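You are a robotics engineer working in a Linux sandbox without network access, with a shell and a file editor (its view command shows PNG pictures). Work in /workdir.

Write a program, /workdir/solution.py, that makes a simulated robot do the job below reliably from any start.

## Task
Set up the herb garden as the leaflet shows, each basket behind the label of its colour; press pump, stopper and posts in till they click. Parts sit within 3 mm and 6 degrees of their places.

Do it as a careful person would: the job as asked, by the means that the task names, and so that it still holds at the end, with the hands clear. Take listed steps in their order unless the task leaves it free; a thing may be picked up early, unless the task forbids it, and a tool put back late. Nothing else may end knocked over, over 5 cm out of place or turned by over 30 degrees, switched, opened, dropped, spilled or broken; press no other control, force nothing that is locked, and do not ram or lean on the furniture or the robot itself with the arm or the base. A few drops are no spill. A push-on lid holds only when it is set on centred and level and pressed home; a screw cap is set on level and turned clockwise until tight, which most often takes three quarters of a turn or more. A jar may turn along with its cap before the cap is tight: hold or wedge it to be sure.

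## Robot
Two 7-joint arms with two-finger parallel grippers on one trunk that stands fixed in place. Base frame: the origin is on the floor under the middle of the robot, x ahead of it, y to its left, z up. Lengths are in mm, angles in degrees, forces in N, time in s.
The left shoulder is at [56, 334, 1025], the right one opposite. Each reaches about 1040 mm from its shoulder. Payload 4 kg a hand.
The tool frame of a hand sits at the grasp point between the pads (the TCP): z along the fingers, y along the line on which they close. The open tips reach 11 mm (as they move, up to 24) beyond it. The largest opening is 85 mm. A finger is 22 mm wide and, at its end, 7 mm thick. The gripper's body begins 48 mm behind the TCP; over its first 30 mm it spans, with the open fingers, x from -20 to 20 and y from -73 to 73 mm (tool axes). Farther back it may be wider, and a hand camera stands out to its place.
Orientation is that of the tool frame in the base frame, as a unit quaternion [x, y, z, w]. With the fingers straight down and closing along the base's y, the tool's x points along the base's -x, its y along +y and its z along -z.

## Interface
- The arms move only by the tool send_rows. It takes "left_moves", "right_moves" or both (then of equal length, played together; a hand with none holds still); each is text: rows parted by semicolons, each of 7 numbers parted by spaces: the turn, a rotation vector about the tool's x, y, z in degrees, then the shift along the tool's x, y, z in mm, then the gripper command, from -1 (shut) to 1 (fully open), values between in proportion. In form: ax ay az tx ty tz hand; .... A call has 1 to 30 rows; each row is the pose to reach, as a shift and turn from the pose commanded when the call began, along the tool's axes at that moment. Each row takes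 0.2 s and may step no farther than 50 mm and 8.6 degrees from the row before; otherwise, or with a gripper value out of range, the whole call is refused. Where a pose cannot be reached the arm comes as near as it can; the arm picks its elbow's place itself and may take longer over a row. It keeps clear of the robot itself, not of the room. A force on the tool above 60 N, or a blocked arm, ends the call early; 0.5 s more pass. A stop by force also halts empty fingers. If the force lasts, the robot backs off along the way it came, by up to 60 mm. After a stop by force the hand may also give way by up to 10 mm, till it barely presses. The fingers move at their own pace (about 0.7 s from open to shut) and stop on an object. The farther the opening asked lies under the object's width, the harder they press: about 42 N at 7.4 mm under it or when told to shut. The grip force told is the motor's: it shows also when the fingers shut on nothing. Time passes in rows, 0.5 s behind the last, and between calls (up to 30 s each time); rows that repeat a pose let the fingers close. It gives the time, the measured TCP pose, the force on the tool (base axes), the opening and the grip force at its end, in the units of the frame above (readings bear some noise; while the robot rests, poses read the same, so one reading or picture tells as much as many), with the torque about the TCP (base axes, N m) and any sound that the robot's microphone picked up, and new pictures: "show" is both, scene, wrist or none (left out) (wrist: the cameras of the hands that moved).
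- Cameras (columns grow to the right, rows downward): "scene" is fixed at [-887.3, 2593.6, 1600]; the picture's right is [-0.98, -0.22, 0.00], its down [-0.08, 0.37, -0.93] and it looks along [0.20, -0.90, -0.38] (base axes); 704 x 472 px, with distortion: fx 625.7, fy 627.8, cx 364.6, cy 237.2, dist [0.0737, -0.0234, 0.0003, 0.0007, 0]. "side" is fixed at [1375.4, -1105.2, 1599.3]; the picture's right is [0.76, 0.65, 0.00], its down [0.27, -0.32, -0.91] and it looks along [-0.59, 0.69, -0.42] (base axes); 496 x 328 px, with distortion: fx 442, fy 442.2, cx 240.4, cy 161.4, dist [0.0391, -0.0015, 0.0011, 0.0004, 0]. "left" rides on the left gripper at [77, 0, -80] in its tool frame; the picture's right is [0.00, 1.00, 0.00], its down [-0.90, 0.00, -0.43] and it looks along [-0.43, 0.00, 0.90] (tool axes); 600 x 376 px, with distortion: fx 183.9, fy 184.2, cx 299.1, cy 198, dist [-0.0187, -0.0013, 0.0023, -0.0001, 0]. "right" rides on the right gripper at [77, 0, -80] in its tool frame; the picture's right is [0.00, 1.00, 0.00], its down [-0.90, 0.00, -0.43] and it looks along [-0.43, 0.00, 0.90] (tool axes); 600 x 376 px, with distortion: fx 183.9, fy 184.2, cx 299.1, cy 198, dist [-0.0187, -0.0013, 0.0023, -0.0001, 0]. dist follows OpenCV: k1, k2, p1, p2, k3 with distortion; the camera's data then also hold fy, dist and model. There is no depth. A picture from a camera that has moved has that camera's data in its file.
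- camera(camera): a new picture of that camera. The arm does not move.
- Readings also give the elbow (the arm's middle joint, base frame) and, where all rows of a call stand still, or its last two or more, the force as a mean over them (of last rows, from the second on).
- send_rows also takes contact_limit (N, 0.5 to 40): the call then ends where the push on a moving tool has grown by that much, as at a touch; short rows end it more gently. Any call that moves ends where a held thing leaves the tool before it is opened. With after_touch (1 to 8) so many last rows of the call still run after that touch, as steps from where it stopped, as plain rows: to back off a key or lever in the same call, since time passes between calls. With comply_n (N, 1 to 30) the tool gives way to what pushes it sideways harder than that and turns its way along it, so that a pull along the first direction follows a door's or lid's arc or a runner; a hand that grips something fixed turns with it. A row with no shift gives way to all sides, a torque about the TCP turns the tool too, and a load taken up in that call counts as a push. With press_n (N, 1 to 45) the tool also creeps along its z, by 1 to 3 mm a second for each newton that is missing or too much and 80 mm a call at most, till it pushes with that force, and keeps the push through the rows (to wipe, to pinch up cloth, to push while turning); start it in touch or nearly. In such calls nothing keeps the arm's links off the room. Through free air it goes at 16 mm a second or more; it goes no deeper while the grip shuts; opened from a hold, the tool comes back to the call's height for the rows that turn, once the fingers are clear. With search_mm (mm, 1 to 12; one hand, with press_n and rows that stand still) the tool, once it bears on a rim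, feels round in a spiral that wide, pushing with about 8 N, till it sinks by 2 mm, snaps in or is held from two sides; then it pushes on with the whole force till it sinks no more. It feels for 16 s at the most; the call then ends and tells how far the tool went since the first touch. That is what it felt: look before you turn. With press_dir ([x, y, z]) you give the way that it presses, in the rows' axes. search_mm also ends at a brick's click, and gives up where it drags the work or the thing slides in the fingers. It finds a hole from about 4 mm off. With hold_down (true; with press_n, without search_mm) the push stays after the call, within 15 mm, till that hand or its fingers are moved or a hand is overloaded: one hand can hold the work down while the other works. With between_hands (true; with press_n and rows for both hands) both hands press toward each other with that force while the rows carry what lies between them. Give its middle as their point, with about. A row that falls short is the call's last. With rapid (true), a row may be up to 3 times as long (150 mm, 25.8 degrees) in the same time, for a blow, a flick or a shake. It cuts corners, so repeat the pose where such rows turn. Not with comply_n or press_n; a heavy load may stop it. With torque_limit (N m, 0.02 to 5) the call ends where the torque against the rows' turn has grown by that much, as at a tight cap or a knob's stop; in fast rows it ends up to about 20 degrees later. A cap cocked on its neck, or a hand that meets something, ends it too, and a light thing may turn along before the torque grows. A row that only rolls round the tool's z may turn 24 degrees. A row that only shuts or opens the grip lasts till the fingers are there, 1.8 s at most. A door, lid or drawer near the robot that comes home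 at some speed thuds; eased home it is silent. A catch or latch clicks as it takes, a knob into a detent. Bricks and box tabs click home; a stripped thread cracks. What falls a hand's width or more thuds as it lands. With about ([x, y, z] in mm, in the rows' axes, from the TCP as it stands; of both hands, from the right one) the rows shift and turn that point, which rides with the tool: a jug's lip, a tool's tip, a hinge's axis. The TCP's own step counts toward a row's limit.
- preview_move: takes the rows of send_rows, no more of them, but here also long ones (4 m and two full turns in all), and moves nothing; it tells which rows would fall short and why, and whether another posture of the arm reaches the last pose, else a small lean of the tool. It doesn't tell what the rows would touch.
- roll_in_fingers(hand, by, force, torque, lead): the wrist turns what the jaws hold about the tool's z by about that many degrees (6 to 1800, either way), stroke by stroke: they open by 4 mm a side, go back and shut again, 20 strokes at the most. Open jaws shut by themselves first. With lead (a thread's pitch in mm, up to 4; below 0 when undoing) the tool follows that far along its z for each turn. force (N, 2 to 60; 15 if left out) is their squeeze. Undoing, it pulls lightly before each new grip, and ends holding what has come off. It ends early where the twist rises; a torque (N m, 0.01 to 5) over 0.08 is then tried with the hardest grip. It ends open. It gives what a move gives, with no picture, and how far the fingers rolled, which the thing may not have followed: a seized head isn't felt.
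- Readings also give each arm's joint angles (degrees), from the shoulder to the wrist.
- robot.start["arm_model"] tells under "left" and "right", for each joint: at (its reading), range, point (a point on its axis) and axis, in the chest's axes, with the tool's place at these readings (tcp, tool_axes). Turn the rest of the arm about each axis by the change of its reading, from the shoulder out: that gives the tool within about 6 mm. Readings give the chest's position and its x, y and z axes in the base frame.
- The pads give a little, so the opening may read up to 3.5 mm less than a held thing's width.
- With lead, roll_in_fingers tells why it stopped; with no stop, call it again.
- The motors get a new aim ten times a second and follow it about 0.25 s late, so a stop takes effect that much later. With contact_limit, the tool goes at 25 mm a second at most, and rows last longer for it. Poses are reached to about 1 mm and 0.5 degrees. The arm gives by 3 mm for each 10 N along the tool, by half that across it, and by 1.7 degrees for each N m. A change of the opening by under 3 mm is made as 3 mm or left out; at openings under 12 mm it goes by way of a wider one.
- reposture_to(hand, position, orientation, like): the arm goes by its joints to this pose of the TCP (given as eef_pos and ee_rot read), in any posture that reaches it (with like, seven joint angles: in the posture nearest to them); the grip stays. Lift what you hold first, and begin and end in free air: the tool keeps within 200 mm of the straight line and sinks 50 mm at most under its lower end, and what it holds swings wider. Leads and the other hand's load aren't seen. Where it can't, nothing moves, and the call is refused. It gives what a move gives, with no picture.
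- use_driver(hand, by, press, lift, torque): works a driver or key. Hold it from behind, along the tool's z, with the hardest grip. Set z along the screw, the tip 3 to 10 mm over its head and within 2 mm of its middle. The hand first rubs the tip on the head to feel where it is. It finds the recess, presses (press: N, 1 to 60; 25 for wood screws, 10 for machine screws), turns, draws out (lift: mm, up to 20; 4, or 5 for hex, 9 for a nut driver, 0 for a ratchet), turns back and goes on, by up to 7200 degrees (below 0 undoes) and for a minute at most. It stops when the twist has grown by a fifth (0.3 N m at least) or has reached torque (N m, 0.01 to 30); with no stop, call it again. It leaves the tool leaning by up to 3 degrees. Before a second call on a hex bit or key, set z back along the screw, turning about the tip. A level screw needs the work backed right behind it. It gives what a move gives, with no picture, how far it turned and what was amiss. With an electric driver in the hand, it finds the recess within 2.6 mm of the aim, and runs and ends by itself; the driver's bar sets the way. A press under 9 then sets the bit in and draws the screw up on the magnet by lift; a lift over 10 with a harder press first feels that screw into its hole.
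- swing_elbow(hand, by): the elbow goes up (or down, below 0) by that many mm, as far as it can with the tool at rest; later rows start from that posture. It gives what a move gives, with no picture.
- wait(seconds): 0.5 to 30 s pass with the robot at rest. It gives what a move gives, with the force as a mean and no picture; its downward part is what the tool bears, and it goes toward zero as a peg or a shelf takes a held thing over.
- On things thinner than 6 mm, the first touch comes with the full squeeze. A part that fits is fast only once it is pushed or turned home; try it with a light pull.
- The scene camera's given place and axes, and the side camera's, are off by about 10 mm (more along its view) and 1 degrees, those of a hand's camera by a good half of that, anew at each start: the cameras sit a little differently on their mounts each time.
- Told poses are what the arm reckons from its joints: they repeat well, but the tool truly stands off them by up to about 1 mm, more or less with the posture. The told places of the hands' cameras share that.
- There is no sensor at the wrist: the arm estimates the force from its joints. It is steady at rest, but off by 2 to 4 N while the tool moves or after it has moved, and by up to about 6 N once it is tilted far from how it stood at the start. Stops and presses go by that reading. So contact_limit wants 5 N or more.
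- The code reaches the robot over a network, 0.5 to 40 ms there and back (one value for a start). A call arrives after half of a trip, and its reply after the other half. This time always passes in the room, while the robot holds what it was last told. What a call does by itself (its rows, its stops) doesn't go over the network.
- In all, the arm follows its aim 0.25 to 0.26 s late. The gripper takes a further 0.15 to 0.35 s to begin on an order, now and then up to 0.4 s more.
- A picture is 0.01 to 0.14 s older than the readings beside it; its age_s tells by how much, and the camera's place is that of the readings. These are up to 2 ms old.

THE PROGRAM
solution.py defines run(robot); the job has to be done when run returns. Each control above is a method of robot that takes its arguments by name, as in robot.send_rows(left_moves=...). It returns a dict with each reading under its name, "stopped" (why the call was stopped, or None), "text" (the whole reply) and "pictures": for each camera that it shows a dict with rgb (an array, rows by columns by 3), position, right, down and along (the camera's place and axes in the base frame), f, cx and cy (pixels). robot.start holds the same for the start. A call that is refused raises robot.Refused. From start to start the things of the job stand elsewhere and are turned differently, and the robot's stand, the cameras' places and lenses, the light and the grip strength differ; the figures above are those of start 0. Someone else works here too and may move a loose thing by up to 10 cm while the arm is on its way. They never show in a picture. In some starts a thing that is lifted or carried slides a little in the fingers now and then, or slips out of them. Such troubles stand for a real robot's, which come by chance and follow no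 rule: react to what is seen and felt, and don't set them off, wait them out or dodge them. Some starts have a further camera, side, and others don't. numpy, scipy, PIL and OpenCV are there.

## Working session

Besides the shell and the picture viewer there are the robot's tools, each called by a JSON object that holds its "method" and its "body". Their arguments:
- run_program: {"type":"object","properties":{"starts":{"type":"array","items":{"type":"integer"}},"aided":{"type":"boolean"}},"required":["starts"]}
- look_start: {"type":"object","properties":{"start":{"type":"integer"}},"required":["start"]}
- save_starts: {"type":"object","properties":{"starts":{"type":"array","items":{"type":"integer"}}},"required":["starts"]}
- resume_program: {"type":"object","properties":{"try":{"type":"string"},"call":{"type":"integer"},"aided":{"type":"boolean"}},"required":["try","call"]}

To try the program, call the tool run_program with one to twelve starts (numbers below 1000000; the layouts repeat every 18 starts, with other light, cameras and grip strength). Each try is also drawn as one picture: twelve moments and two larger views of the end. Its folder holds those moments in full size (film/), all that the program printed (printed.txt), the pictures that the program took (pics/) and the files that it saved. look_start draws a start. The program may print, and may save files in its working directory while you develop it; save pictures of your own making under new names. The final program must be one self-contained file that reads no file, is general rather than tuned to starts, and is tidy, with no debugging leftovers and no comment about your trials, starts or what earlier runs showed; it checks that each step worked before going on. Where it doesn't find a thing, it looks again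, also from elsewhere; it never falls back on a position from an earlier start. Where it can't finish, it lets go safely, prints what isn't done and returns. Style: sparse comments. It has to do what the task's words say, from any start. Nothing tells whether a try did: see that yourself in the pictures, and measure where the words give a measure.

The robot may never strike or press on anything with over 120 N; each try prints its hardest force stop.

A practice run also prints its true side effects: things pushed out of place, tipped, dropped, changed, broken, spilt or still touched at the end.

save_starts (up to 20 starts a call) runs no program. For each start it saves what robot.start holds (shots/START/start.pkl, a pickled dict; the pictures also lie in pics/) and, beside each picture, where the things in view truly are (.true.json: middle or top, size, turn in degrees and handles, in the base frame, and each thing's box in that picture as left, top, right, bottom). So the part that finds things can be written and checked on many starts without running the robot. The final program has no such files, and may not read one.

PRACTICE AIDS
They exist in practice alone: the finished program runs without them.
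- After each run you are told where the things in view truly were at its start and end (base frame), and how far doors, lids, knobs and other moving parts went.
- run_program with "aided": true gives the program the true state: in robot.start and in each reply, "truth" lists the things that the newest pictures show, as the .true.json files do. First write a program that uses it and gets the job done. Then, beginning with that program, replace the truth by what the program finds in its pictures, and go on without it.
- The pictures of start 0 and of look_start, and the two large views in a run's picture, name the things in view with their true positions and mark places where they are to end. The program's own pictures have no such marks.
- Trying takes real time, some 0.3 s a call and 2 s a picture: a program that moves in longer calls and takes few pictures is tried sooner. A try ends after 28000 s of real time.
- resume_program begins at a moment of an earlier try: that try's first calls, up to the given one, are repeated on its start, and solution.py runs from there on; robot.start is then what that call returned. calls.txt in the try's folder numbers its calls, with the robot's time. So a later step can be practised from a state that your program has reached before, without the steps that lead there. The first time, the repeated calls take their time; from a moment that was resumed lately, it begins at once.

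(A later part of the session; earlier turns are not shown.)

```bash
cd /workdir && cat dev/src/70_arm.py dev/src/80_job.py
```

```text
# ---------------------------------------------------------------- moving an arm

class Setback(Exception):
    """A step has gone wrong."""


class Arm:
    def __init__(self, robot, name):
        self.robot, self.name, self.reply = robot, name, robot.start
        self.side = np.sign(SHOULDERS[name][1])
        self.aim, self.clicked = FULL_OPENING, False
        self.offset, self.mount, self.gain, self.unloaded = np.zeros(3), np.zeros(6), np.ones(3), np.zeros(3)
        self.rest = pose((450, 550 * self.side, 1050), orientation(0, 15))

    def read(self, key):
        return np.asarray(self.reply[f"{self.name}_{key}"], float)

    @property
    def pose(self):
        return pose(self.read("eef_pos") + self.offset, Rotation.from_quat(self.read("ee_rot")).as_matrix())

    @property
    def opening(self):
        return float(self.read("gripper_width"))

    @property
    def empty(self):
        return self.opening < self.aim + 0.7

    def rows(self, poses):
        rows, rotvec = [], np.zeros(3)
        for step in inverse(self.pose) @ np.array(poses):
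            short = rotvec_of(step[:3, :3])
            rotvec = min(short, short - 360 * unit(short), key=lambda r: norm(r - rotvec))
            rows.append(" ".join(f"{v:.3f}" for v in (*rotvec, *step[:3, 3], 2 * self.aim / FULL_OPENING - 1)))
        return {f"{self.name}_moves": "; ".join(rows)}

    def send(self, poses, **options):
        """Plays the poses as one call; returns why it was stopped, if it was."""
        self.reply = self.robot.send_rows(**self.rows(poses), **options)
        self.clicked |= "snap" in str(self.reply.get("heard"))
        return self.reply["stopped"]

    def path(self, stops, step=35):
        poses, start = [], self.pose
        for stop in stops:
            if np.abs(stop - start).max() > 0.02:
                poses += between(self.name, [start, stop], step) + [stop]
            start = stop
        return poses

    def follow(self, stops, step=35):
        poses = self.path(stops, step)
        for i in range(0, len(poses), 24):
            rows = poses[i:i + 24]
            stopped = self.send(rows)
            if stopped:
                raise Setback(stopped)
            miss = inverse(rows[-1]) @ self.pose
            if norm(miss[:3, 3]) > 12 or norm(rotvec_of(miss[:3, :3])) > 2:
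                raise Setback(f"the {self.name} arm fell short")

    def trim(self, T, within=0.5):
        """Small moves till the tool is at T."""
        for _ in range(3):
            if norm(self.pose[:3, 3] - T[:3, 3]) > within or norm(rotvec_of(T[:3, :3] @ self.pose[:3, :3].T)) > 0.3:
                self.follow([T], 15)

    def able(self, stops):
        poses = self.path(stops)
        poses = poses[::-(len(poses) // 30 + 1)][::-1]
        return not poses or "fall short" not in self.robot.preview_move(**self.rows(poses))["text"]

    def unwind(self, T, elbow):
        """Goes to T by the joints, into a posture with the elbow swung out by that many degrees."""
        twist, heading = twist_of(self.name, T)
        swivel = -elbow * self.side
        like = [-heading + 0.7 * swivel, 40, swivel, 90, -swivel, 60, float(np.clip(-twist, -150, 150))]
        self.reply = self.robot.reposture_to(hand=self.name, position=(T[:3, 3] - self.offset).tolist(), like=like,
                                             orientation=Rotation.from_matrix(T[:3, :3]).as_quat().tolist())
        if self.reply["stopped"]:
            raise Setback(self.reply["stopped"])

    def grip(self, opening):
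        self.aim = float(np.clip(opening, 0, FULL_OPENING))
        self.send([self.pose])

    def feel_down(self, T, limit=7):
        """Goes down to T till the tool meets something; returns the height that is left."""
        self.unloaded = self.read("wrist_force")
        for _ in range(3):
            stopped = self.send(between(self.name, [self.pose, T], 5), contact_limit=limit)
            if not stopped or self.load[2] > 0.5 * limit:
                break
        return self.pose[2, 3] - T[2, 3]

    @property
    def load(self):
        return self.read("wrist_force") - self.unloaded

    def bear(self, force):
        """Bends the arm's spring so that the tool presses straight down with this force."""
        excess, z = self.load - force * Z, self.pose[:3, 2]
        excess[:2] *= 0.5 * (norm(excess[:2]) > 3)
        step = 0.45 * (excess + 0.75 * z * (z @ excess))
        return self.send([shifted(self.pose, step * share) for share in (0.25, 0.5, 0.75, 1, 1)])

    def face_away(self):
        """Rolls the tool, the way that unwinds the wrist, till its camera is on the far side."""
        model = self.robot.start["arm_model"][self.name]
        winding = self.read("joint angles")[6] * np.sign(np.dot(model["axis"][6], model["tool_axes"][2]))
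        x, y, _ = self.pose[0, :3]
        roll = min(np.degrees(np.arctan2(y, x)) + vec(-360, 0, 360), key=lambda roll: abs(winding + roll))
        self.send([self.pose @ pose(R=turn(roll * share * Z)) for share in np.linspace(0, 1, 13)[1:]])

    def view(self):
        view = View(self.robot.camera(camera=self.name)["pictures"][self.name], self.name, self.opening)
        view.mount(self.mount)
        view.gain = self.gain
        return view


# ---------------------------------------------------------------- the job

# The left camera's places for looking over the table, with the tool's yaw and tilt; mirrored for the right one.
SURVEY = [((520, 450, 1060), 0, 32), ((520, 270, 1060), 0, 32), ((520, 90, 1060), 0, 32), ((540, -60, 1060), 0, 32),
          ((700, 30, 1060), 30, 30), ((640, 200, 1060), -20, 5), ((720, 330, 1060), -50, 25), ((600, 420, 1040), -70, 45)]
BOARD_FROM_TANK = pose((-84, 0, -12))
CLICKING = ("pump", "stopper", "post")
# How far under its width a part is gripped; plugs and domes take only a light grip.
SQUEEZE = {"basket": 4.5, "plug": 3, "dome": 2.6}
# Heights over its seat from which a part is looked at, and at which it begins to enter.
HOVER = {"pump": 72, "deck": 28, "stopper": 25, "basket": 50, "plug": 50, "dome": 28, "post": 32, "bar": 32}
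ENTRY = {"pump": 4, "deck": 7, "stopper": 6, "basket": 36, "plug": 36, "dome": 10, "post": 18, "bar": 17}
NUDGES = [(0, 0), (1, 0), (-1, 0), (0, 1), (0, -1), (1, 1), (-1, -1), (1, -1), (-1, 1)]
FOUND, ATTEMPTS = 0.33, 10

Step = collections.namedtuple("Step", "kind colour base seat")


class Job:
    def __init__(self, robot):
        self.robot = robot
        self.arms = {hand: Arm(robot, hand) for hand in HANDS}
        self.tank, self.board, self.deck = Part("tank"), Part("board"), Part("deck")
        self.baskets = [Part("basket", colour) for colour in BASKET_COLOURS]
        self.parts = [self.tank, self.board, self.deck, Part("bar"), *self.baskets, Part("pump"), Part("stopper")]
        self.parts += [Part(kind) for kind in 3 * ["plug"] + 3 * ["dome"] + 2 * ["post"]]
        self.held = self.grasp = None
        self.surveys, self.shunned = 0, []

    def others(self, *but):
        return [part for part in self.parts if part.T is not None and part is not self.held and part not in but]

    def steps(self):
        tank, deck = self.tank, self.deck
        steps = [Step("pump", None, tank, pose((*CRADLE, 6))), Step("deck", None, tank, pose(58 * Z)),
                 Step("stopper", None, deck, pose((*FILLER_SEAT, 5)))]
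        steps += [Step("basket", colour, deck, pose((*at, -25))) for colour, at in zip(self.labels(), BASKET_SEATS)]
        steps += [Step(kind, None, basket, pose(z * Z)) for kind, z in (("plug", 4), ("dome", 39)) for basket in self.baskets]
        steps += [Step("post", None, tank, pose((*at, 47))) for at in POST_SEATS]
        return steps + [Step("bar", None, tank, pose(168 * Z))]

    def labels(self):
        """The colours of the deck's labels, from left to right."""
        votes = np.zeros((3, 3))
        for view, (i, (_, y)) in itertools.product(self.deck.views, enumerate(BASKET_SEATS)):
            P = to_world(self.deck.T, vec(*itertools.product((-47, -44, -41), y + np.arange(-18, 19, 3), [11])))
            pixels = view.project(P[view.sees(P, self.others(self.deck))])
            votes[i] += [sample(view.likeness(colour), pixels).sum() for colour in BASKET_COLOURS]
        return [BASKET_COLOURS[k] for k in max(itertools.permutations(range(3)), key=lambda order: votes[range(3), order].sum())]

    # ---- moving

    def points(self, arm):
        """The hand and what it holds, as points in the tool's frame."""
        points = [hand_points(round(opening)) for opening in (arm.opening, max(arm.aim, arm.opening))]
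        if self.held:
            points[1] = np.pad(to_local(self.grasp, self.held.shape.skin), ((0, 0), (0, 1)))
        return np.vstack(points)

    def stops(self, arm, start, end):
        stops = way(arm.name, start, end, self.points(arm), self.others())
        if stops is None:
            raise Setback("there is no clear way")
        return stops[1:]

    def travel(self, arm, end, then=()):
        """Goes to end in a posture that also reaches the poses that are to follow."""
        for elbow in (50, 0, -50, None):
            stops = self.stops(arm, arm.pose, end)
            if arm.able([*stops, *then]):
                return arm.follow(stops, 30 if self.held else 42)
            if elbow is not None:
                aloft = vec(540, np.clip(arm.pose[1, 3], *sorted(arm.side * vec(150, 400))), 1080)
                arm.follow(self.stops(arm, arm.pose, pose(aloft, arm.pose[:3, :3])))
                with contextlib.suppress(self.robot.Refused):
                    arm.unwind(pose(aloft, end[:3, :3]), elbow)
        raise Setback(f"the {arm.name} arm cannot get there")

    def park(self, *arms):
        for arm in arms:
            if norm(arm.pose[:3, 3] - arm.rest[:3, 3]) > 20:
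                self.travel(arm, arm.rest)

    def use(self, hand):
        self.park(*(arm for arm in self.arms.values() if arm.name != hand))
        return self.arms[hand]

    # ---- looking

    def look(self, arm, tools):
        views = []
        for T in tools:
            arm.aim = FULL_OPENING
            self.travel(arm, T)
            views.append(arm.view())
        return views

    def look_at(self, arm, part):
        tools = vantages(arm.name, part, self.others(part), 2)
        return self.look(arm, sorted(tools, key=lambda T: norm(T[:3, 3] - arm.pose[:3, 3])))

    def settle(self, part, T):
        """Notes a part's pose, and that of all that sits on it."""
        part.T = T
        if part is self.tank:
            self.board.T = T @ BOARD_FROM_TANK
        for child in self.parts:
            if child.placed and child.base is part:
                self.settle(child, T @ child.on_base)

    def survey(self):
        """Looks over the whole table, each time from somewhat elsewhere, and finds what is not where it was."""
        shift = vec(30, 35, 15) * (0, 1, -1)[self.surveys % 3] * (1, 1, 0) + 15 * Z * bool(self.surveys)
        views = []
        for hand in HANDS:
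            arm, own, offsets = self.use(hand), [], []
            for eye, yaw, tilt in SURVEY:
                R = orientation(yaw * arm.side, tilt)
                own += self.look(arm, [pose((eye + shift) * (1, arm.side, 1) - R @ CAMERA_MOUNT[:3, 3], R)])
                offsets.append(own[-1].tool[:3, 3] - arm.read("eef_pos"))
            if not self.surveys:
                arm.mount, arm.gain, arm.offset = mount_error(own), board_gain(own), np.median(offsets, axis=0)
            for view in own:
                view.mount(arm.mount)
                view.gain = arm.gain
            views += own
        self.surveys += 1
        self.take_stock(views)

    def take_stock(self, views):
        lost = []
        for part in self.parts:
            if part.T is None:
                lost.append(part)
            elif part is not self.board:
                fit = refine(part, views, self.others(part), freedom((3, 3, 3), (3, 3, 3)))
                if fit.count > 150 and fit.score < (0.6 * FOUND if part.placed else 1.2 * FOUND):
                    lost.append(part)
                elif not part.placed:
                    self.settle(part, levelled(fit, views, self.others(part)).T)
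                    part.views = views
        volume = Volume(views, *WORK_SPACE) if lost else None
        for i, part in enumerate(lost):
            if part is not self.board:
                known = self.others(*(other for other in lost[i:] if other is not self.board or part is self.tank))
                fit = find(part, volume, known, guesses=[] if part.T is None else [part.T])
                if not fit or fit.score < FOUND or merit(fit, known) < 1:
                    part.T, part.placed = None, False
                elif not part.placed or misplacement(part, fit.T) > 5:
                    part.placed, part.views = False, views
                    self.settle(part, fit.T)
        if self.tank.T is None:
            raise Setback("the tank is not to be seen")

    def inspect(self, arm, part):
        """Fits a loose part to two close pictures."""
        views, others = self.look_at(arm, part), self.others(part)
        fit = refine(part, views, others, freedom((4, 4, 3), (6, 6, 6)), (5, 2.5, 1.3, 0.7))
        if fit.score < FOUND:
            raise Setback(f"the {part.name} is not where it was")
        if part.kind in ("plug", "dome", "pump"):
            older = sorted(part.views, key=lambda view: norm(view.eye - part.centre))[:4] if misplacement(part, fit.T) < 5 else []
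            best = find(part, Volume(views + older, fit.centre - 50, fit.centre + 50), others, 1, [fit.T]) or fit
            if angle(best.T[:3, 2], fit.T[:3, 2]) > 30:
                fit = refine(best, views, others, freedom((3, 3, 3), (3, 3, 3)))
        part.T, part.views = levelled(fit, views, others).T, views

    def refit(self, base, views, hiding=()):
        """Fits the tank, and what lies between it and this base, to close pictures."""
        if base is not self.tank:
            self.refit(base.base, views, hiding)
        doubt = freedom((3, 3, 1.5), (0.1, 0.1, 1)) if base is self.tank else freedom((1, 1, 0.5), (0.1, 0.1, 0.5))
        fit = refine(base, views, [*self.others(base), *hiding], doubt, (4, 2, 1, 0.7)[2 * (base is not self.tank):])
        if fit.score > 0.25:
            self.settle(base, fit.T)
        elif fit.count > 60 and base is self.tank:
            raise Setback("the tank is not where it was")

    def in_hand(self, view):
        """The held part as the picture shows it: it may have slid or turned between the pads."""
        part, R = self.held.at(view.tool @ inverse(self.grasp)), view.tool[:3, :3]
        firm = refine(part, [view], [], freedom((1, 0.3, 1), (0.4, 1.2, 0.4), R), (1.3, 0.7))
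        starts = [part.at(view.tool @ pose(-drop * R[2], turn(pitch * Y)) @ inverse(self.grasp))
                  for drop in (0, 5) for pitch in (0, -8, 8)]
        slid = max((refine(start, [view], [], freedom((3, 0.3, 3), (0.4, 5, 0.4), R)) for start in starts), key=lambda fit: fit.score)
        if slid.score > max(firm.score + 0.1, 1.2 * FOUND):
            return slid
        return firm if firm.score > 0.25 else part

    # ---- handling

    def pick(self, arm, part, leg):
        grasp, others = inverse(part.T) @ leg.pick, self.others(part)
        openings = np.round(leg.width) + vec(LEAST_PLAY, 14, 20)
        rooms = [gaps(leg.pick[None], hand_points(opening), others, np.inf).min() for opening in openings]
        arm.aim = max(opening for opening, room in zip(openings, rooms) if room >= min(rooms[0] - 0.3, 3))
        target = self.stance(arm, part, leg.target, grasp, leg.width)
        above = shifted(leg.pick, 45 * Z)
        self.travel(arm, above, [leg.pick, above, shifted(target, 35 * Z), target])
        fit = refine(part, [arm.view()], others, freedom((1, 1, 0.3), (0.3, 0.3, 1)))
        if fit.count > 15 and fit.score < 0.17:
            raise Setback(f"the {part.name} has gone")
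        tool = (fit.T if fit.score > FOUND else part.T) @ grasp
        arm.trim(shifted(tool, 35 * Z), 1)
        if arm.feel_down(tool) > 3:
            raise Setback(f"the fingers met something on their way to the {part.name}")
        arm.trim(tool, 0.9)
        shift = to_local(tool, arm.pose[:3, 3]) * (1, 0, 1)
        arm.grip(leg.width - SQUEEZE.get(part.kind, 10))
        if arm.empty or abs(arm.opening - leg.width) > 4:
            raise Setback(f"the fingers missed the {part.name}")
        self.held, self.grasp, part.views = part, grasp @ pose(shift), []

    def stance(self, arm, part, T, grasp, width):
        """The best tool pose for having the part at T in this grasp."""
        costs, tools = stances(part.kind, T, grasp[None], vec(width), self.others(part), [arm.name], slack=2.5)
        if np.isinf(costs[0, 0]):
            raise Setback(f"the {part.name} cannot be set down as it is held")
        return tools[0, 0]

    def aim_over(self, arm, leg, step):
        """Brings the held part over its place and returns the tool pose that sets it there."""
        part, lift = self.held, (HOVER[self.held.kind] if leg.last else 25) * Z

        def tool():
            T = step.base.T @ shifted(step.seat, DROP.get(part.kind, 0) * Z) if leg.last else leg.target
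            return self.stance(arm, part, T, self.grasp, leg.width)

        T = tool()
        self.travel(arm, shifted(T, lift), [T])
        for _ in range(3):
            view = arm.view()
            seen = self.in_hand(view)
            self.grasp = inverse(seen.T) @ view.tool
            if leg.last:
                self.refit(step.base, [view], [seen])
            before, T = T, self.nearest(tool(), T)
            if norm(T[:3, 3] - before[:3, 3]) < 3.5 and angle(T[:3, 2], before[:3, 2]) < 3:
                break
            arm.follow([shifted(T, lift)], 15)
        return T

    def nearest(self, T, to):
        """Of the tool poses that put the held part where T does, the one most like another."""
        spins = np.arange(-180, 180, 1.0 if self.held.kind in ROUND else 360 / len(symmetries(self.held.kind)))
        tools = [T @ inverse(self.grasp) @ pose(R=turn(spin * Z)) @ self.grasp for spin in [0, *spins[len(spins) == 1:]]]
        return max(tools, key=lambda tool: np.trace(tool[:3, :3].T @ to[:3, :3]))

    def lower(self, arm, T, entry):
        """Lowers the held part to T; where it stands on a rim, tries a little to each side."""
        beyond = 0.5 if self.held.kind in ("plug", "dome") else 3
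        for nudge in NUDGES if entry else NUDGES[:1]:
            aim = shifted(T, 1.3 * vec(*nudge, 0))
            if any(nudge):
                arm.follow([shifted(arm.pose, 8 * Z)], 15)
            arm.trim(shifted(aim, (entry + 4) * Z))
            left = arm.feel_down(shifted(aim, -beyond * Z)) - beyond
            if arm.empty:
                raise Setback(f"the {self.held.name} slipped out")
            if left < max(2.6, 0.3 * entry) or arm.clicked:
                break

    def press(self, arm):
        for force in (14, 22, 30, 37, 43, 48, 51):
            if arm.clicked or arm.empty or arm.bear(force):
                break

    def release(self, arm):
        part, self.held = self.held, None
        for _ in range(4):
            if arm.load[2] > 7:
                arm.bear(4)
        part.T = arm.pose @ inverse(self.grasp)
        arm.grip(arm.opening + LEAST_PLAY + 1)
        arm.follow([shifted(arm.pose, 45 * Z)], 15)

    def put(self, arm, leg, step):
        part, arm.clicked = self.held, False
        for _ in range(3):
            T = self.aim_over(arm, leg, step)
            self.lower(arm, T, ENTRY[part.kind] if leg.last else 0)
            if not leg.last or part.kind not in CLICKING:
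                break
            self.press(arm)
            if arm.clicked:
                break
            arm.bear(4)
            arm.follow([shifted(T, 25 * Z)], 15)
        clicked = arm.clicked
        self.release(arm)
        part.T = T @ inverse(self.grasp)
        return clicked

    def confirm(self, arm, part, step, clicked=False):
        """Looks whether the part sits in its place, and notes where it is."""
        part.T = step.base.T @ step.seat
        views = self.look_at(arm, part)
        self.refit(step.base, views)
        goal = step.base.T @ step.seat
        fit = refine(part.at(goal), views, self.others(part), freedom((2, 2, 1.5), (2.5, 2.5, 2.5)))
        sits = fit.score > 0.28 and norm(fit.centre - part.at(goal).centre) < 2.7 and misplacement(fit, goal) < 5
        if clicked or (sits and part.kind not in CLICKING):
            T = shifted(goal, (fit.centre - part.at(goal).centre) * (1, 1, 0) * sits) if part.kind in ROUND or not sits else fit.T
            part.placed, part.base, part.on_base, part.T = True, step.base, inverse(step.base.T) @ T, T
        elif fit.score > FOUND:
            part.T = fit.T
        else:
            raise Setback(f"the {part.name} is not in its place")

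    def advance(self, step):
        """Moves a part for this step once; True when it is in its place."""
        goal = step.base.T @ step.seat
        loose = [part for part in self.others() if (part.kind, part.colour) == step[:2] and not part.placed]
        if not loose:
            raise Setback(f"no {step.kind} is to be seen")
        for part in loose:
            if misplacement(part, goal) < 5 and part.kind not in CLICKING:
                self.confirm(self.use(HANDS[int(goal[1, 3] < 0)]), part, step)
                if part.placed:
                    return True
        plans = [(route(part, goal, self.others(part), self.shunned, direct=True), part) for part in loose]
        if not any(leg for leg, _ in plans):
            plans = [(route(part, goal, self.others(part), self.shunned), part) for part in loose]
        if not any(leg for leg, _ in plans):
            raise Setback(f"no {step.kind} can be reached")
        leg, part = min((plan for plan in plans if plan[0]), key=lambda plan: plan[0].cost)
        self.inspect(self.use(leg.hand), part)
        leg = route(part, goal, self.others(part), self.shunned, hand=leg.hand)
        if not leg:
            return False
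        arm = self.use(leg.hand)
        self.shunned.append((leg.hand, leg.pick))
        self.pick(arm, part, leg)
        self.shunned.clear()
        clicked = self.put(arm, leg, step)
        if leg.last:
            self.confirm(arm, part, step, clicked)
        return part.placed

    def recover(self):
        """Sets down what is held and lifts the hands clear."""
        for arm in self.arms.values():
            if self.held and not arm.empty and arm.aim < FULL_OPENING:
                with contextlib.suppress(Setback, self.robot.Refused):
                    self.set_aside(arm)
                    continue
                arm.feel_down(shifted(arm.pose, -min(arm.pose[2, 3] - BOARD_Z, 145) * Z))
            if arm.aim < FULL_OPENING:
                arm.grip(arm.opening + LEAST_PLAY)
            if arm.pose[2, 3] < 900:
                arm.send(between(arm.name, [arm.pose, shifted(arm.pose, 60 * Z)], 15))
        if self.held:
            self.held.T, self.held = None, None

    def set_aside(self, arm):
        part, width = self.held, arm.opening
        part.T = arm.pose @ inverse(self.grasp)
        places = resting_places(part, self.others())
        costs = [stances(part.kind, T, self.grasp[None], vec(width), self.others(), [arm.name], slack=2.5)[0][0, 0] for T in places]
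        if not np.isfinite(costs).any():
            raise Setback("there is no room")
        self.put(arm, Leg(0, arm.name, width, None, places[np.argmin(costs)], False), None)

    def work(self):
        """Does the steps in order; returns those that are left."""
        for arm in self.arms.values():
            arm.face_away()
            arm.follow([arm.rest])
            arm.unwind(arm.rest, 50)
        self.survey()
        steps = self.steps()
        while steps:
            for _ in range(ATTEMPTS):
                try:
                    if self.advance(steps[0]):
                        break
                except (Setback, self.robot.Refused) as trouble:
                    print(f"{steps[0].kind}: {trouble}")
                    self.recover()
                    self.survey()
            else:
                break
            steps.pop(0)
        return steps


def run(robot):
    job = Job(robot)
    left = job.work()
    job.park(*job.arms.values())
    print("Not done: " + ", ".join(step.kind for step in left) if left else "The herb garden is set up.")
```

```bash
cd /workdir && cat dev/src/40_view.py dev/src/50_fit.py dev/src/55_find.py
```

```text
# ---------------------------------------------------------------- pictures

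BOARD_RGB = vec(220, 200, 158)


def above(value, limit, soft):
    return np.clip(0.5 + (value - limit) / (2 * soft), 0, 1)


# By log lightness, log red / green and log blue / green, in a picture balanced on the board.
COLOUR_RULES = {
    "green": lambda l, r, b: above(-r, 0.15, 0.12) * above(-b, 0.3, 0.15),
    "purple": lambda l, r, b: above(r, 0.18, 0.1) * above(b, 0.2, 0.15),
    "blue": lambda l, r, b: above(-r, 0.16, 0.1) * above(b, 0.12, 0.1),
    "yellow": lambda l, r, b: above(-b, 0.7, 0.15) * above(r, -0.05, 0.1),
    "gold": lambda l, r, b: above(-b, 0.62, 0.15) * above(r, 0.1, 0.1),
    "brown": lambda l, r, b: above(-l, -4.6, 0.2) * above(r, 0.22, 0.08) * above(r + b, -0.13, 0.08) * above(-b, 0.05, 0.1),
    "black": lambda l, r, b: above(-l, -4.75, 0.25) * above(-np.abs(r), -0.24 - 0.15 * (l < 3.6), 0.08) * above(b, -0.45, 0.15),
    "grey": lambda l, r, b: above(-l, -5.1, 0.15) * above(-np.abs(r), -0.15, 0.07) * above(-np.abs(b), -0.2, 0.08),
    "white": lambda l, r, b: above(l, 4.85, 0.2) * above(b + 0.3 * np.maximum(5.3 - l, 0), -0.12, 0.06) * above(-np.abs(r), -0.2, 0.08),
    "clear": lambda l, r, b: above(l, 4.85, 0.2) * above(-np.abs(b - 0.03), -0.2, 0.06) * above(-np.abs(r + 0.08), -0.12, 0.04),
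}


def sample(image, pixels):
    """Bilinear values of an image at pixels of any shape (..., 2)."""
    count = pixels.size // 2
    flat = np.zeros((count // 512 + 1, 512, 2), np.float32)
    flat.reshape(-1, 2)[:count] = pixels.reshape(-1, 2)
    values = cv2.remap(image, flat, None, cv2.INTER_LINEAR, borderMode=cv2.BORDER_REPLICATE)
    return values.reshape(-1, *image.shape[2:])[:count].reshape(pixels.shape[:-1] + image.shape[2:])


class View:
    """One picture of a hand's camera."""

    def __init__(self, picture, hand, opening):
        self.hand, self.opening = hand, opening
        self.rgb = np.asarray(picture["rgb"])[..., :3]
        self.focal = vec(picture["f"], picture.get("fy", picture["f"]))
        self.middle = vec(picture["cx"], picture["cy"])
        self.lens = np.resize(np.asarray(picture.get("dist", [0]), float), 5)
        axes = np.column_stack([picture["right"], picture["down"], picture["along"]])
        self.camera = pose(picture["position"], Rotation.from_matrix(axes).as_matrix())
        self.tool = self.camera @ inverse(CAMERA_MOUNT)
        self.smooth = cv2.GaussianBlur(self.rgb.astype(np.float32), (0, 0), 0.6)
        self.links = finger_links(opening)
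        self.gain = np.ones(3)
        self.maps = {}

    def mount(self, error):
        """Sets the camera off its nominal mount by a shift and a turn along the tool's axes."""
        self.camera = self.tool @ pose(CAMERA_MOUNT[:3, 3] + error[:3], turn(error[3:6]) @ CAMERA_MOUNT[:3, :3])

    @property
    def eye(self):
        return self.camera[:3, 3]

    def project(self, P):
        q = to_local(self.camera, P)
        depth = np.maximum(q[..., 2], 1e-3)
        a, b = np.clip(q[..., 0] / depth, -2.6, 2.6), np.clip(q[..., 1] / depth, -2, 2)
        k1, k2, p1, p2, _ = self.lens
        r = a * a + b * b
        k = 1 + k1 * r + k2 * r * r
        flat = np.stack([a * k + 2 * p1 * a * b + p2 * (r + 2 * a * a),
                         b * k + p1 * (r + 2 * b * b) + 2 * p2 * a * b], -1)
        return flat * self.focal + self.middle

    def directions(self, pixels):
        """Rays through pixels, in the camera's axes."""
        K = vec([self.focal[0], 0, self.middle[0]], [0, self.focal[1], self.middle[1]], Z)
        flat = cv2.undistortPoints(np.vstack([pixels, (0, 0)]).astype(float)[:, None], K, self.lens)[:-1, 0]
        return np.column_stack([flat, np.ones(len(flat))])

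    def framed(self, pixels, border=2):
        return ((pixels >= border) & (pixels <= vec(*self.rgb.shape[1::-1]) - 1 - border)).all(-1)

    def behind_fingers(self, P, grow=1.0):
        eye = to_local(self.tool, self.eye)
        way = to_local(self.tool, P) - eye
        hidden = np.zeros(P.shape[:-1], bool)
        for frame, box in self.links:
            t0, t1 = box.span(to_local(frame, eye), way @ frame[:3, :3], grow)
            hidden |= (t0 < t1) & (t0 < 1) & (t1 > 0)
        return hidden

    def sees(self, P, others=()):
        seen = self.framed(self.project(P))
        if seen.any():
            Q = P[seen]
            hidden = self.behind_fingers(Q)
            way = unit(Q - self.eye)
            for part in others:
                near = norm(np.cross(way, part.centre - self.eye)) < part.shape.radius + 3
                if near.any():
                    hidden[near] |= part.hides(self.eye, Q[near])
            seen[seen] = ~hidden
        return seen

    def outline(self, T, solids):
        """The mask of the pixels that these solids cover."""
        mask = np.zeros(self.rgb.shape[:2], np.uint8)
        for solid in solids:
            corners = to_world(T, solid.hull())
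            points = corners[:, None] + np.linspace(0, 1, 5)[:, None, None, None] * (corners - corners[:, None])
            points = points[to_local(self.camera, points)[..., 2] > 5]
            if len(points) > 2:
                cv2.fillConvexPoly(mask, cv2.convexHull(np.round(self.project(points)).astype(np.int32)), 1)
        return cv2.dilate(mask, np.ones((3, 3))) > 0

    def fingers(self):
        return np.any([self.outline(self.tool @ frame, [box]) for frame, box in self.links], axis=0)

    def ranges(self, part):
        """The flat indices of the pixels that show a part, and its distance in each."""
        key = part.kind, part.T.tobytes()
        if key not in self.maps:
            solids = part.shape.solids[part.kind == "board":]
            rows, columns = np.nonzero(self.outline(part.T, solids))
            rays = unit(self.directions(np.column_stack([columns, rows]))) @ self.camera[:3, :3].T
            far = Shape(solids, part.shape.holes).hits(to_local(part.T, self.eye), rays @ part.T[:3, :3], 1.5)[0]
            self.maps[key] = (rows * self.rgb.shape[1] + columns)[np.isfinite(far)], far[np.isfinite(far)]
        return self.maps[key]

    @staticmethod
    def features(rgb):
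        q = np.log(rgb + 10)
        return q.mean(-1), q[..., 0] - q[..., 1], q[..., 2] - q[..., 1]

    def likeness(self, colour):
        """For each pixel, from 0 to 1, how well it matches the colour."""
        if colour not in self.maps:
            rule = COLOUR_RULES.get(colour, lambda l, r, b: np.ones_like(l))
            self.maps[colour] = rule(*self.features(self.smooth * self.gain)).astype(np.float32)
        return self.maps[colour]


def board_gain(views):
    """The factors that give the board its usual colour in these pictures."""
    P = vec(*itertools.product(range(540, 800, 13), range(-290, 300, 20), [BOARD_Z]))
    rgb = np.vstack([sample(view.smooth, view.project(P[view.sees(P)])) for view in views])
    _, red, blue = View.features(rgb)
    rgb = rgb[(np.abs(red - 0.12) < 0.2) & (np.abs(blue + 0.3) < 0.24)]
    if len(rgb) < 50:
        return np.ones(3)
    return BOARD_RGB / np.median(rgb[rgb.sum(1) >= np.percentile(rgb.sum(1), 25)], axis=0)


# ---------------------------------------------------------------- fitting a part to pictures

def own_edges(shape, eye, step):
    """The edges seen from eye: points, tangents, the outside's side (+1, -1 or 0) and the solid."""
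    lines = [s.edges(eye, step) for s in shape.solids + shape.holes + shape.marks]
    P, tangent = np.vstack([p for p, _ in lines]), np.vstack([t for _, t in lines])
    way = P - eye
    seen = (shape.hits(eye, way, -0.3)[0] > 1) & (np.abs(angle(way, tangent) - 90) < 78)
    P, tangent, way = P[seen], tangent[seen], way[seen]
    across = unit(np.cross(way, tangent))
    (t_left, left), (t_right, right) = (shape.hits(eye, way + 0.5 * side * across) for side in (1, -1))
    side = np.isinf(t_left).astype(int) - np.isinf(t_right)
    seen, solid = np.isfinite(np.minimum(t_left, t_right)), np.where(t_left < t_right, left, right)
    flat = norm(across[:, :2]) if isinstance(shape.solids[0], Cone) else np.abs(across[:, :2]).sum(1)
    P -= ((solid == 0) * side * shape.rounding * (flat + np.abs(across[:, 2]) - 1))[:, None] * across
    return P[seen], tangent[seen], side[seen], solid[seen]


class Edges:
    """A part's expected edges in some pictures, and the steps of colour found across them."""

    def __init__(self, part, views, others, reach):
        offsets = np.arange(-reach - 2, reach + 2.1, 0.5)
        rows = [self.in_view(part, view, others, offsets) for view in views]
        self.slope, self.offset, self.strength, outer, colour = (np.concatenate(column) for column in zip(*rows))
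        share = np.bincount(colour, minlength=1) / max(len(colour), 1)
        self.weight = np.where(outer, 1, 0.4) * np.clip(0.3 / share[colour], 1, 4)

    @staticmethod
    def in_view(part, view, others, offsets):
        shape, T = part.shape, part.T
        step = max(2.2 * norm(part.centre - view.eye) / view.focal[0], shape.radius / 30)
        P, tangent, side, solid = own_edges(shape, to_local(T, view.eye), step)
        P, tangent = to_world(T, P), tangent @ T[:3, :3].T
        keep = view.sees(P, others) & ((side != 0) | (part.kind != "dome"))
        P, tangent, side, solid = P[keep], tangent[keep], side[keep], solid[keep]
        pixel = view.project(P)
        jacobian = np.stack([view.project(P + 0.1 * axis) - pixel for axis in (X, Y, Z)], -1) / 0.1
        along = unit(np.einsum("nij,nj->ni", jacobian, tangent))
        normal = along[:, ::-1] * [-1, 1] * np.where(side == 0, 1, side)[:, None]
        line = pixel[:, None] + offsets[:, None] * normal[:, None]
        rgb = sum(sample(view.smooth, line + k * along[:, None]) for k in (-0.8, 0, 0.8)) / 3
        change = norm(rgb[:, 4:-2] - rgb[:, 2:-4])
        before, peak, after = change[:, :-2], change[:, 1:-1], change[:, 2:]
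        is_peak = (peak > before) & (peak >= after)
        offset = offsets[4:-4] + 0.25 * (before - after) / np.minimum(before - 2 * peak + after, -1e-6) * is_peak
        match = np.zeros(line.shape[:2])
        for i, colour in enumerate(part.colours):
            match[solid == i] = sample(view.likeness(colour), line[solid == i])
        inner, outer = match[:, :-8], match[:, 8:]
        gate = np.where(side[:, None] == 0, np.maximum(inner, outer), inner)
        faint = 2 + 0.04 * rgb[:, 4:-4].mean(-1)
        strength = is_peak * peak ** 2 / (peak ** 2 + faint ** 2) * (0.15 + 0.85 * gate)
        strength *= np.sqrt(peak / np.maximum(peak.max(1, keepdims=True, initial=0), 1e-6))
        push = np.einsum("ni,nij->nj", normal, jacobian)
        slope = np.hstack([push, np.radians(np.cross(P - part.centre, push))])
        return slope, offset, strength, side != 0, np.array([part.colours.index(c) for c in part.colours])[solid]

    def agreement(self, move=np.zeros(6), width=0.7):
        miss = self.offset - (self.slope @ move)[:, None]
        return self.strength * np.exp(-0.5 * (miss / width) ** 2), miss


def moved(part, move):
    """The part's pose after a shift and a turn about its middle."""
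    R = turn(move[3:])
    return pose(part.centre + move[:3] + R @ (part.T[:3, 3] - part.centre), R @ part.T[:3, :3])


def freedom(shift=(0, 0, 0), tilt=(0, 0, 0), R=np.eye(3)):
    """Columns: the shifts and turns along R's axes by which a pose is in doubt."""
    return np.kron(np.eye(2), R) * np.r_[shift, tilt]


def refine(part, views, others, doubt, widths=(2.5, 1.3, 0.7)):
    """The part, moved so that its edges lie on those in the pictures, and how well they do."""
    total = np.zeros(doubt.shape[1])
    for width in widths:
        edges = Edges(part, views, others, int(2 * width + 2))
        slope, step = edges.slope @ doubt, np.zeros(len(total))
        for _ in range(6):
            weight, miss = edges.agreement(doubt @ step, width)
            weight /= (weight.sum(1, keepdims=True) + 0.15) * 3 * width ** 2
            stiffness = (slope.T * weight.sum(1)) @ slope + np.eye(len(step))
            step += np.linalg.solve(stiffness, slope.T @ (weight * miss).sum(1) - total - step)
        total += step
        part = part.at(moved(part, doubt @ step))
    best = edges.agreement(doubt @ step)[0].max(1, initial=0)
    part.count = len(best)
    part.score = np.average(np.r_[best, 0], weights=np.r_[edges.weight, 2])
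    part.spread = np.sqrt(np.diag(doubt @ np.linalg.inv(stiffness) @ doubt.T))
    return part


# ---------------------------------------------------------------- finding a part

WORK_SPACE = vec((470, -640, TABLE_Z - 4), (920, 640, 876))
LOOK_ALIKE = [{"white", "clear"}, {"white", "grey"}, {"grey", "black"}, {"yellow", "gold"}]
# The ways that a part may rest, as turns about its own x and y.
ATTITUDES = {
    "tank": [(0, 0)],
    "deck": [(0, 0), (0, 165)],
    "bar": [(0, 0), (0, 22), (0, 90), (0, 180)],
    "pump": [(0, 0), (0, 90), (90, 0)],
    "stopper": [(0, 0), (0, 60), (0, 120), (0, 180)],
    "basket": [(0, 0), (0, 30), (0, 75), (0, 180)],
    "plug": [(0, 0), (0, 25), (0, 86), (0, 180)],
    "dome": [(0, 0), (0, 25), (0, 90), (0, 180)],
    "post": [(0, 0), (0, 90)],
}


class Volume:
    """A box of space, cut into cells on which the pictures vote by colour."""

    CELL = 4.0

    def __init__(self, views, low, high):
        axes = [np.arange(a, b, self.CELL, dtype=np.float32) for a, b in zip(low, high)]
        self.views, self.low, self.size = views, vec(*low), tuple(map(len, axes))
        cells = np.stack(np.meshgrid(*axes, indexing="ij"), -1).reshape(-1, 3)
        self.rays = []
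        for view in views:
            pixel = np.round(view.project(cells)).astype(np.int32)
            index = (pixel[:, 1] * view.rgb.shape[1] + pixel[:, 0]) * view.framed(pixel, 1)
            self.rays.append((index, norm(cells - view.eye).astype(np.float16)))

    def votes(self, colour, known):
        yes, count = np.zeros((2, np.prod(self.size)), np.float32)
        for view, (index, far) in zip(self.views, self.rays):
            free = np.where(view.fingers, 0, 9999).astype(np.float32).ravel()
            free[0] = 0
            for part in known:
                pixels, distance = view.ranges(part)
                alike = any(c == colour or {c, colour} in LOOK_ALIKE for c in part.colours)
                free[pixels] = 0 if alike else np.minimum(free[pixels], distance)
            seen = far < free.take(index)
            yes += seen * view.likeness(colour).take(index)
            count += seen
        return (yes / (count + 0.15 * len(self.views))).reshape(self.size)

    def guesses(self, part, known, places):
        """Poses of the part that fit the votes: at the best few places, several ways to rest."""
        shape, votes = part.shape, self.votes(part.key_colour, known)
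        stride = 2 if part.kind in ("tank", "deck", "bar") else 1
        coarse = votes[::stride, ::stride, ::stride]
        around = ndimage.uniform_filter(coarse, (25, 25, 1) if stride > 1 else (17, 17, 1))
        best = np.argsort(around - coarse, axis=None)[:12000 if stride > 1 else 3000]
        cells = np.column_stack(np.unravel_index(best, coarse.shape)) * stride
        margin = int((2 * shape.radius + 10) / self.CELL)
        votes = np.pad(votes, margin, "edge")
        steps = np.array(votes.strides) // votes.itemsize
        start, anchors = ((cells + margin) @ steps)[:, None], self.low + cells * self.CELL
        starts, scores = [], []
        for tilt in ATTITUDES[part.kind]:
            inside, outside, anchor = template(part.kind, tilt)
            for yaw in yaws(part.kind, tilt):
                R = turn(yaw * Z) @ turn((*tilt, 0))
                within, without = (votes.take(start + np.round((P - anchor) @ R.T / self.CELL).astype(int) @ steps).mean(1)
                                   for P in (inside, outside))
                foot = anchors[:, 2] + ((shape.hull - anchor) @ R[2]).min()
                sunk = np.abs(foot - BOARD_Z) if part.kind == "tank" else TABLE_Z - foot
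                scores.append(within - without - 0.02 * np.maximum(sunk - 3, 0))
                starts.append((tilt, yaw, pose(-R @ anchor, R)))
        scores, found = np.array(scores), []
        first, apart = scores.max(), 45 if part.kind in ("pump", "post") else 90
        for _ in range(places):
            top = scores.max()
            if top < max(0.5 * first, 0.04):
                break
            near = np.flatnonzero(norm(anchors - anchors[scores.max(0).argmax()]) < np.clip(shape.radius, 22, 40))
            taken = []
            for i in np.argsort(-scores[:, near].max(1)):
                tilt, yaw, T = starts[i]
                j = near[scores[i, near].argmax()]
                if scores[i, j] > 0.65 * top and all(t != tilt or abs((y - yaw + 180) % 360 - 180) >= apart for t, y in taken):
                    taken.append((tilt, yaw))
                    found.append(shifted(T, anchors[j]))
            scores[:, near] = -1
        return found


def yaws(kind, tilt):
    if kind == "tank":
        return range(-40, 41, 4)
    if kind in ROUND and tilt[1] % 180 == 0:
        return [0]
    symmetric = kind in ("pump", "bar") and tilt[1] % 180 == tilt[0] == 0
    return range(0, 180 if symmetric else 360, {"deck": 6, "bar": 5, "post": 6}.get(kind, 15))


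@functools.cache
def template(kind, tilt):
    """Points just inside and just outside the sides of the part's key colour, and a point well within."""
    part = Part(kind, "green")
    body = Shape([s for s, c in zip(part.shape.solids, part.colours) if c == part.key_colour][:1 if kind == "deck" else 3])
    P = body.centre + (body.size + 14) * np.random.default_rng(0).uniform(-0.5, 0.5, (20000, 3))
    anchor = body.centre
    if kind == "tank":
        anchor, P[:, 2] = vec(25, 118, 61), 61
    distance = body.distance(P)
    normal = unit(np.stack([body.distance(P + 0.01 * axis) - distance for axis in (X, Y, Z)], -1))
    facing = normal @ turn((*tilt, 0)).T
    shell = (distance > 3) & (distance < 7) & (np.abs(facing[:, 2]) < 0.5)
    picks = np.concatenate([np.flatnonzero(shell & (facing @ side > 0.7))[:24] for side in (X, Y, -X, -Y)])
    return (P - (distance + 3)[:, None] * normal)[picks], P[picks], anchor


def support_gap(part, known):
    """How far the part floats over what could bear it; below 0 where it sinks in."""
    P = to_world(part.T, part.shape.skin)
    gaps = [P[:, 2].min() - TABLE_Z]
    for other in known:
        if other.kind in ("board", "tank", "deck", "bar"):
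            walls = other.shape.walls[:1] if other.kind == "board" else other.shape.walls
            gaps += [wall.distance(to_local(other.T, P)).min() for wall in walls]
    return min(gaps)


def merit(fit, known):
    gap = 0 if fit.kind == "tank" else abs(support_gap(fit, known))
    return (fit.score - 0.2 - 0.04 * max(gap - 2.5, 0)) * np.sqrt(fit.count)


def levelled(fit, views, known):
    """The fit set flat on one of its faces, where the pictures bear that out."""
    up = fit.T[2, :3]
    flat = np.round(up) * (Z if fit.kind in ROUND else 1)
    if flat.any() and angle(up, flat) < 12:
        start = fit.at(moved(fit, np.r_[0, 0, 0, rotvec_of(swing(fit.T[:3, :3] @ flat, Z))]))
        level = refine(start, views, known, freedom((3, 3, 3), (0, 0, 3)), (1.3, 0.7))
        if level.score > 0.93 * fit.score:
            return level
    return fit


def find(part, volume, known, places=3, guesses=()):
    """The pose of the part that suits the pictures best, as a fit; None if nothing has its colour."""
    doubt, rough = freedom((6, 6, 6), (10, 10, 10)), []
    for T in [*guesses, *volume.guesses(part, known, places)]:
        views = sorted(volume.views, key=lambda view: norm(view.eye - T[:3, 3]))[:9]
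        rough.append(refine(part.at(T), views[::1 + len(views) // 6], known, doubt, (4, 2.5, 1.5)))
    rough.sort(key=lambda fit: -merit(fit, known))
    distinct = [fit for i, fit in enumerate(rough) if all(misplacement(fit, other.T) > 3 for other in rough[:i])]
    fits = [refine(fit, volume.views, known, doubt) for fit in distinct[:4]]
    if not fits:
        return None
    return levelled(max(fits, key=lambda fit: merit(fit, known)), volume.views, known)
```

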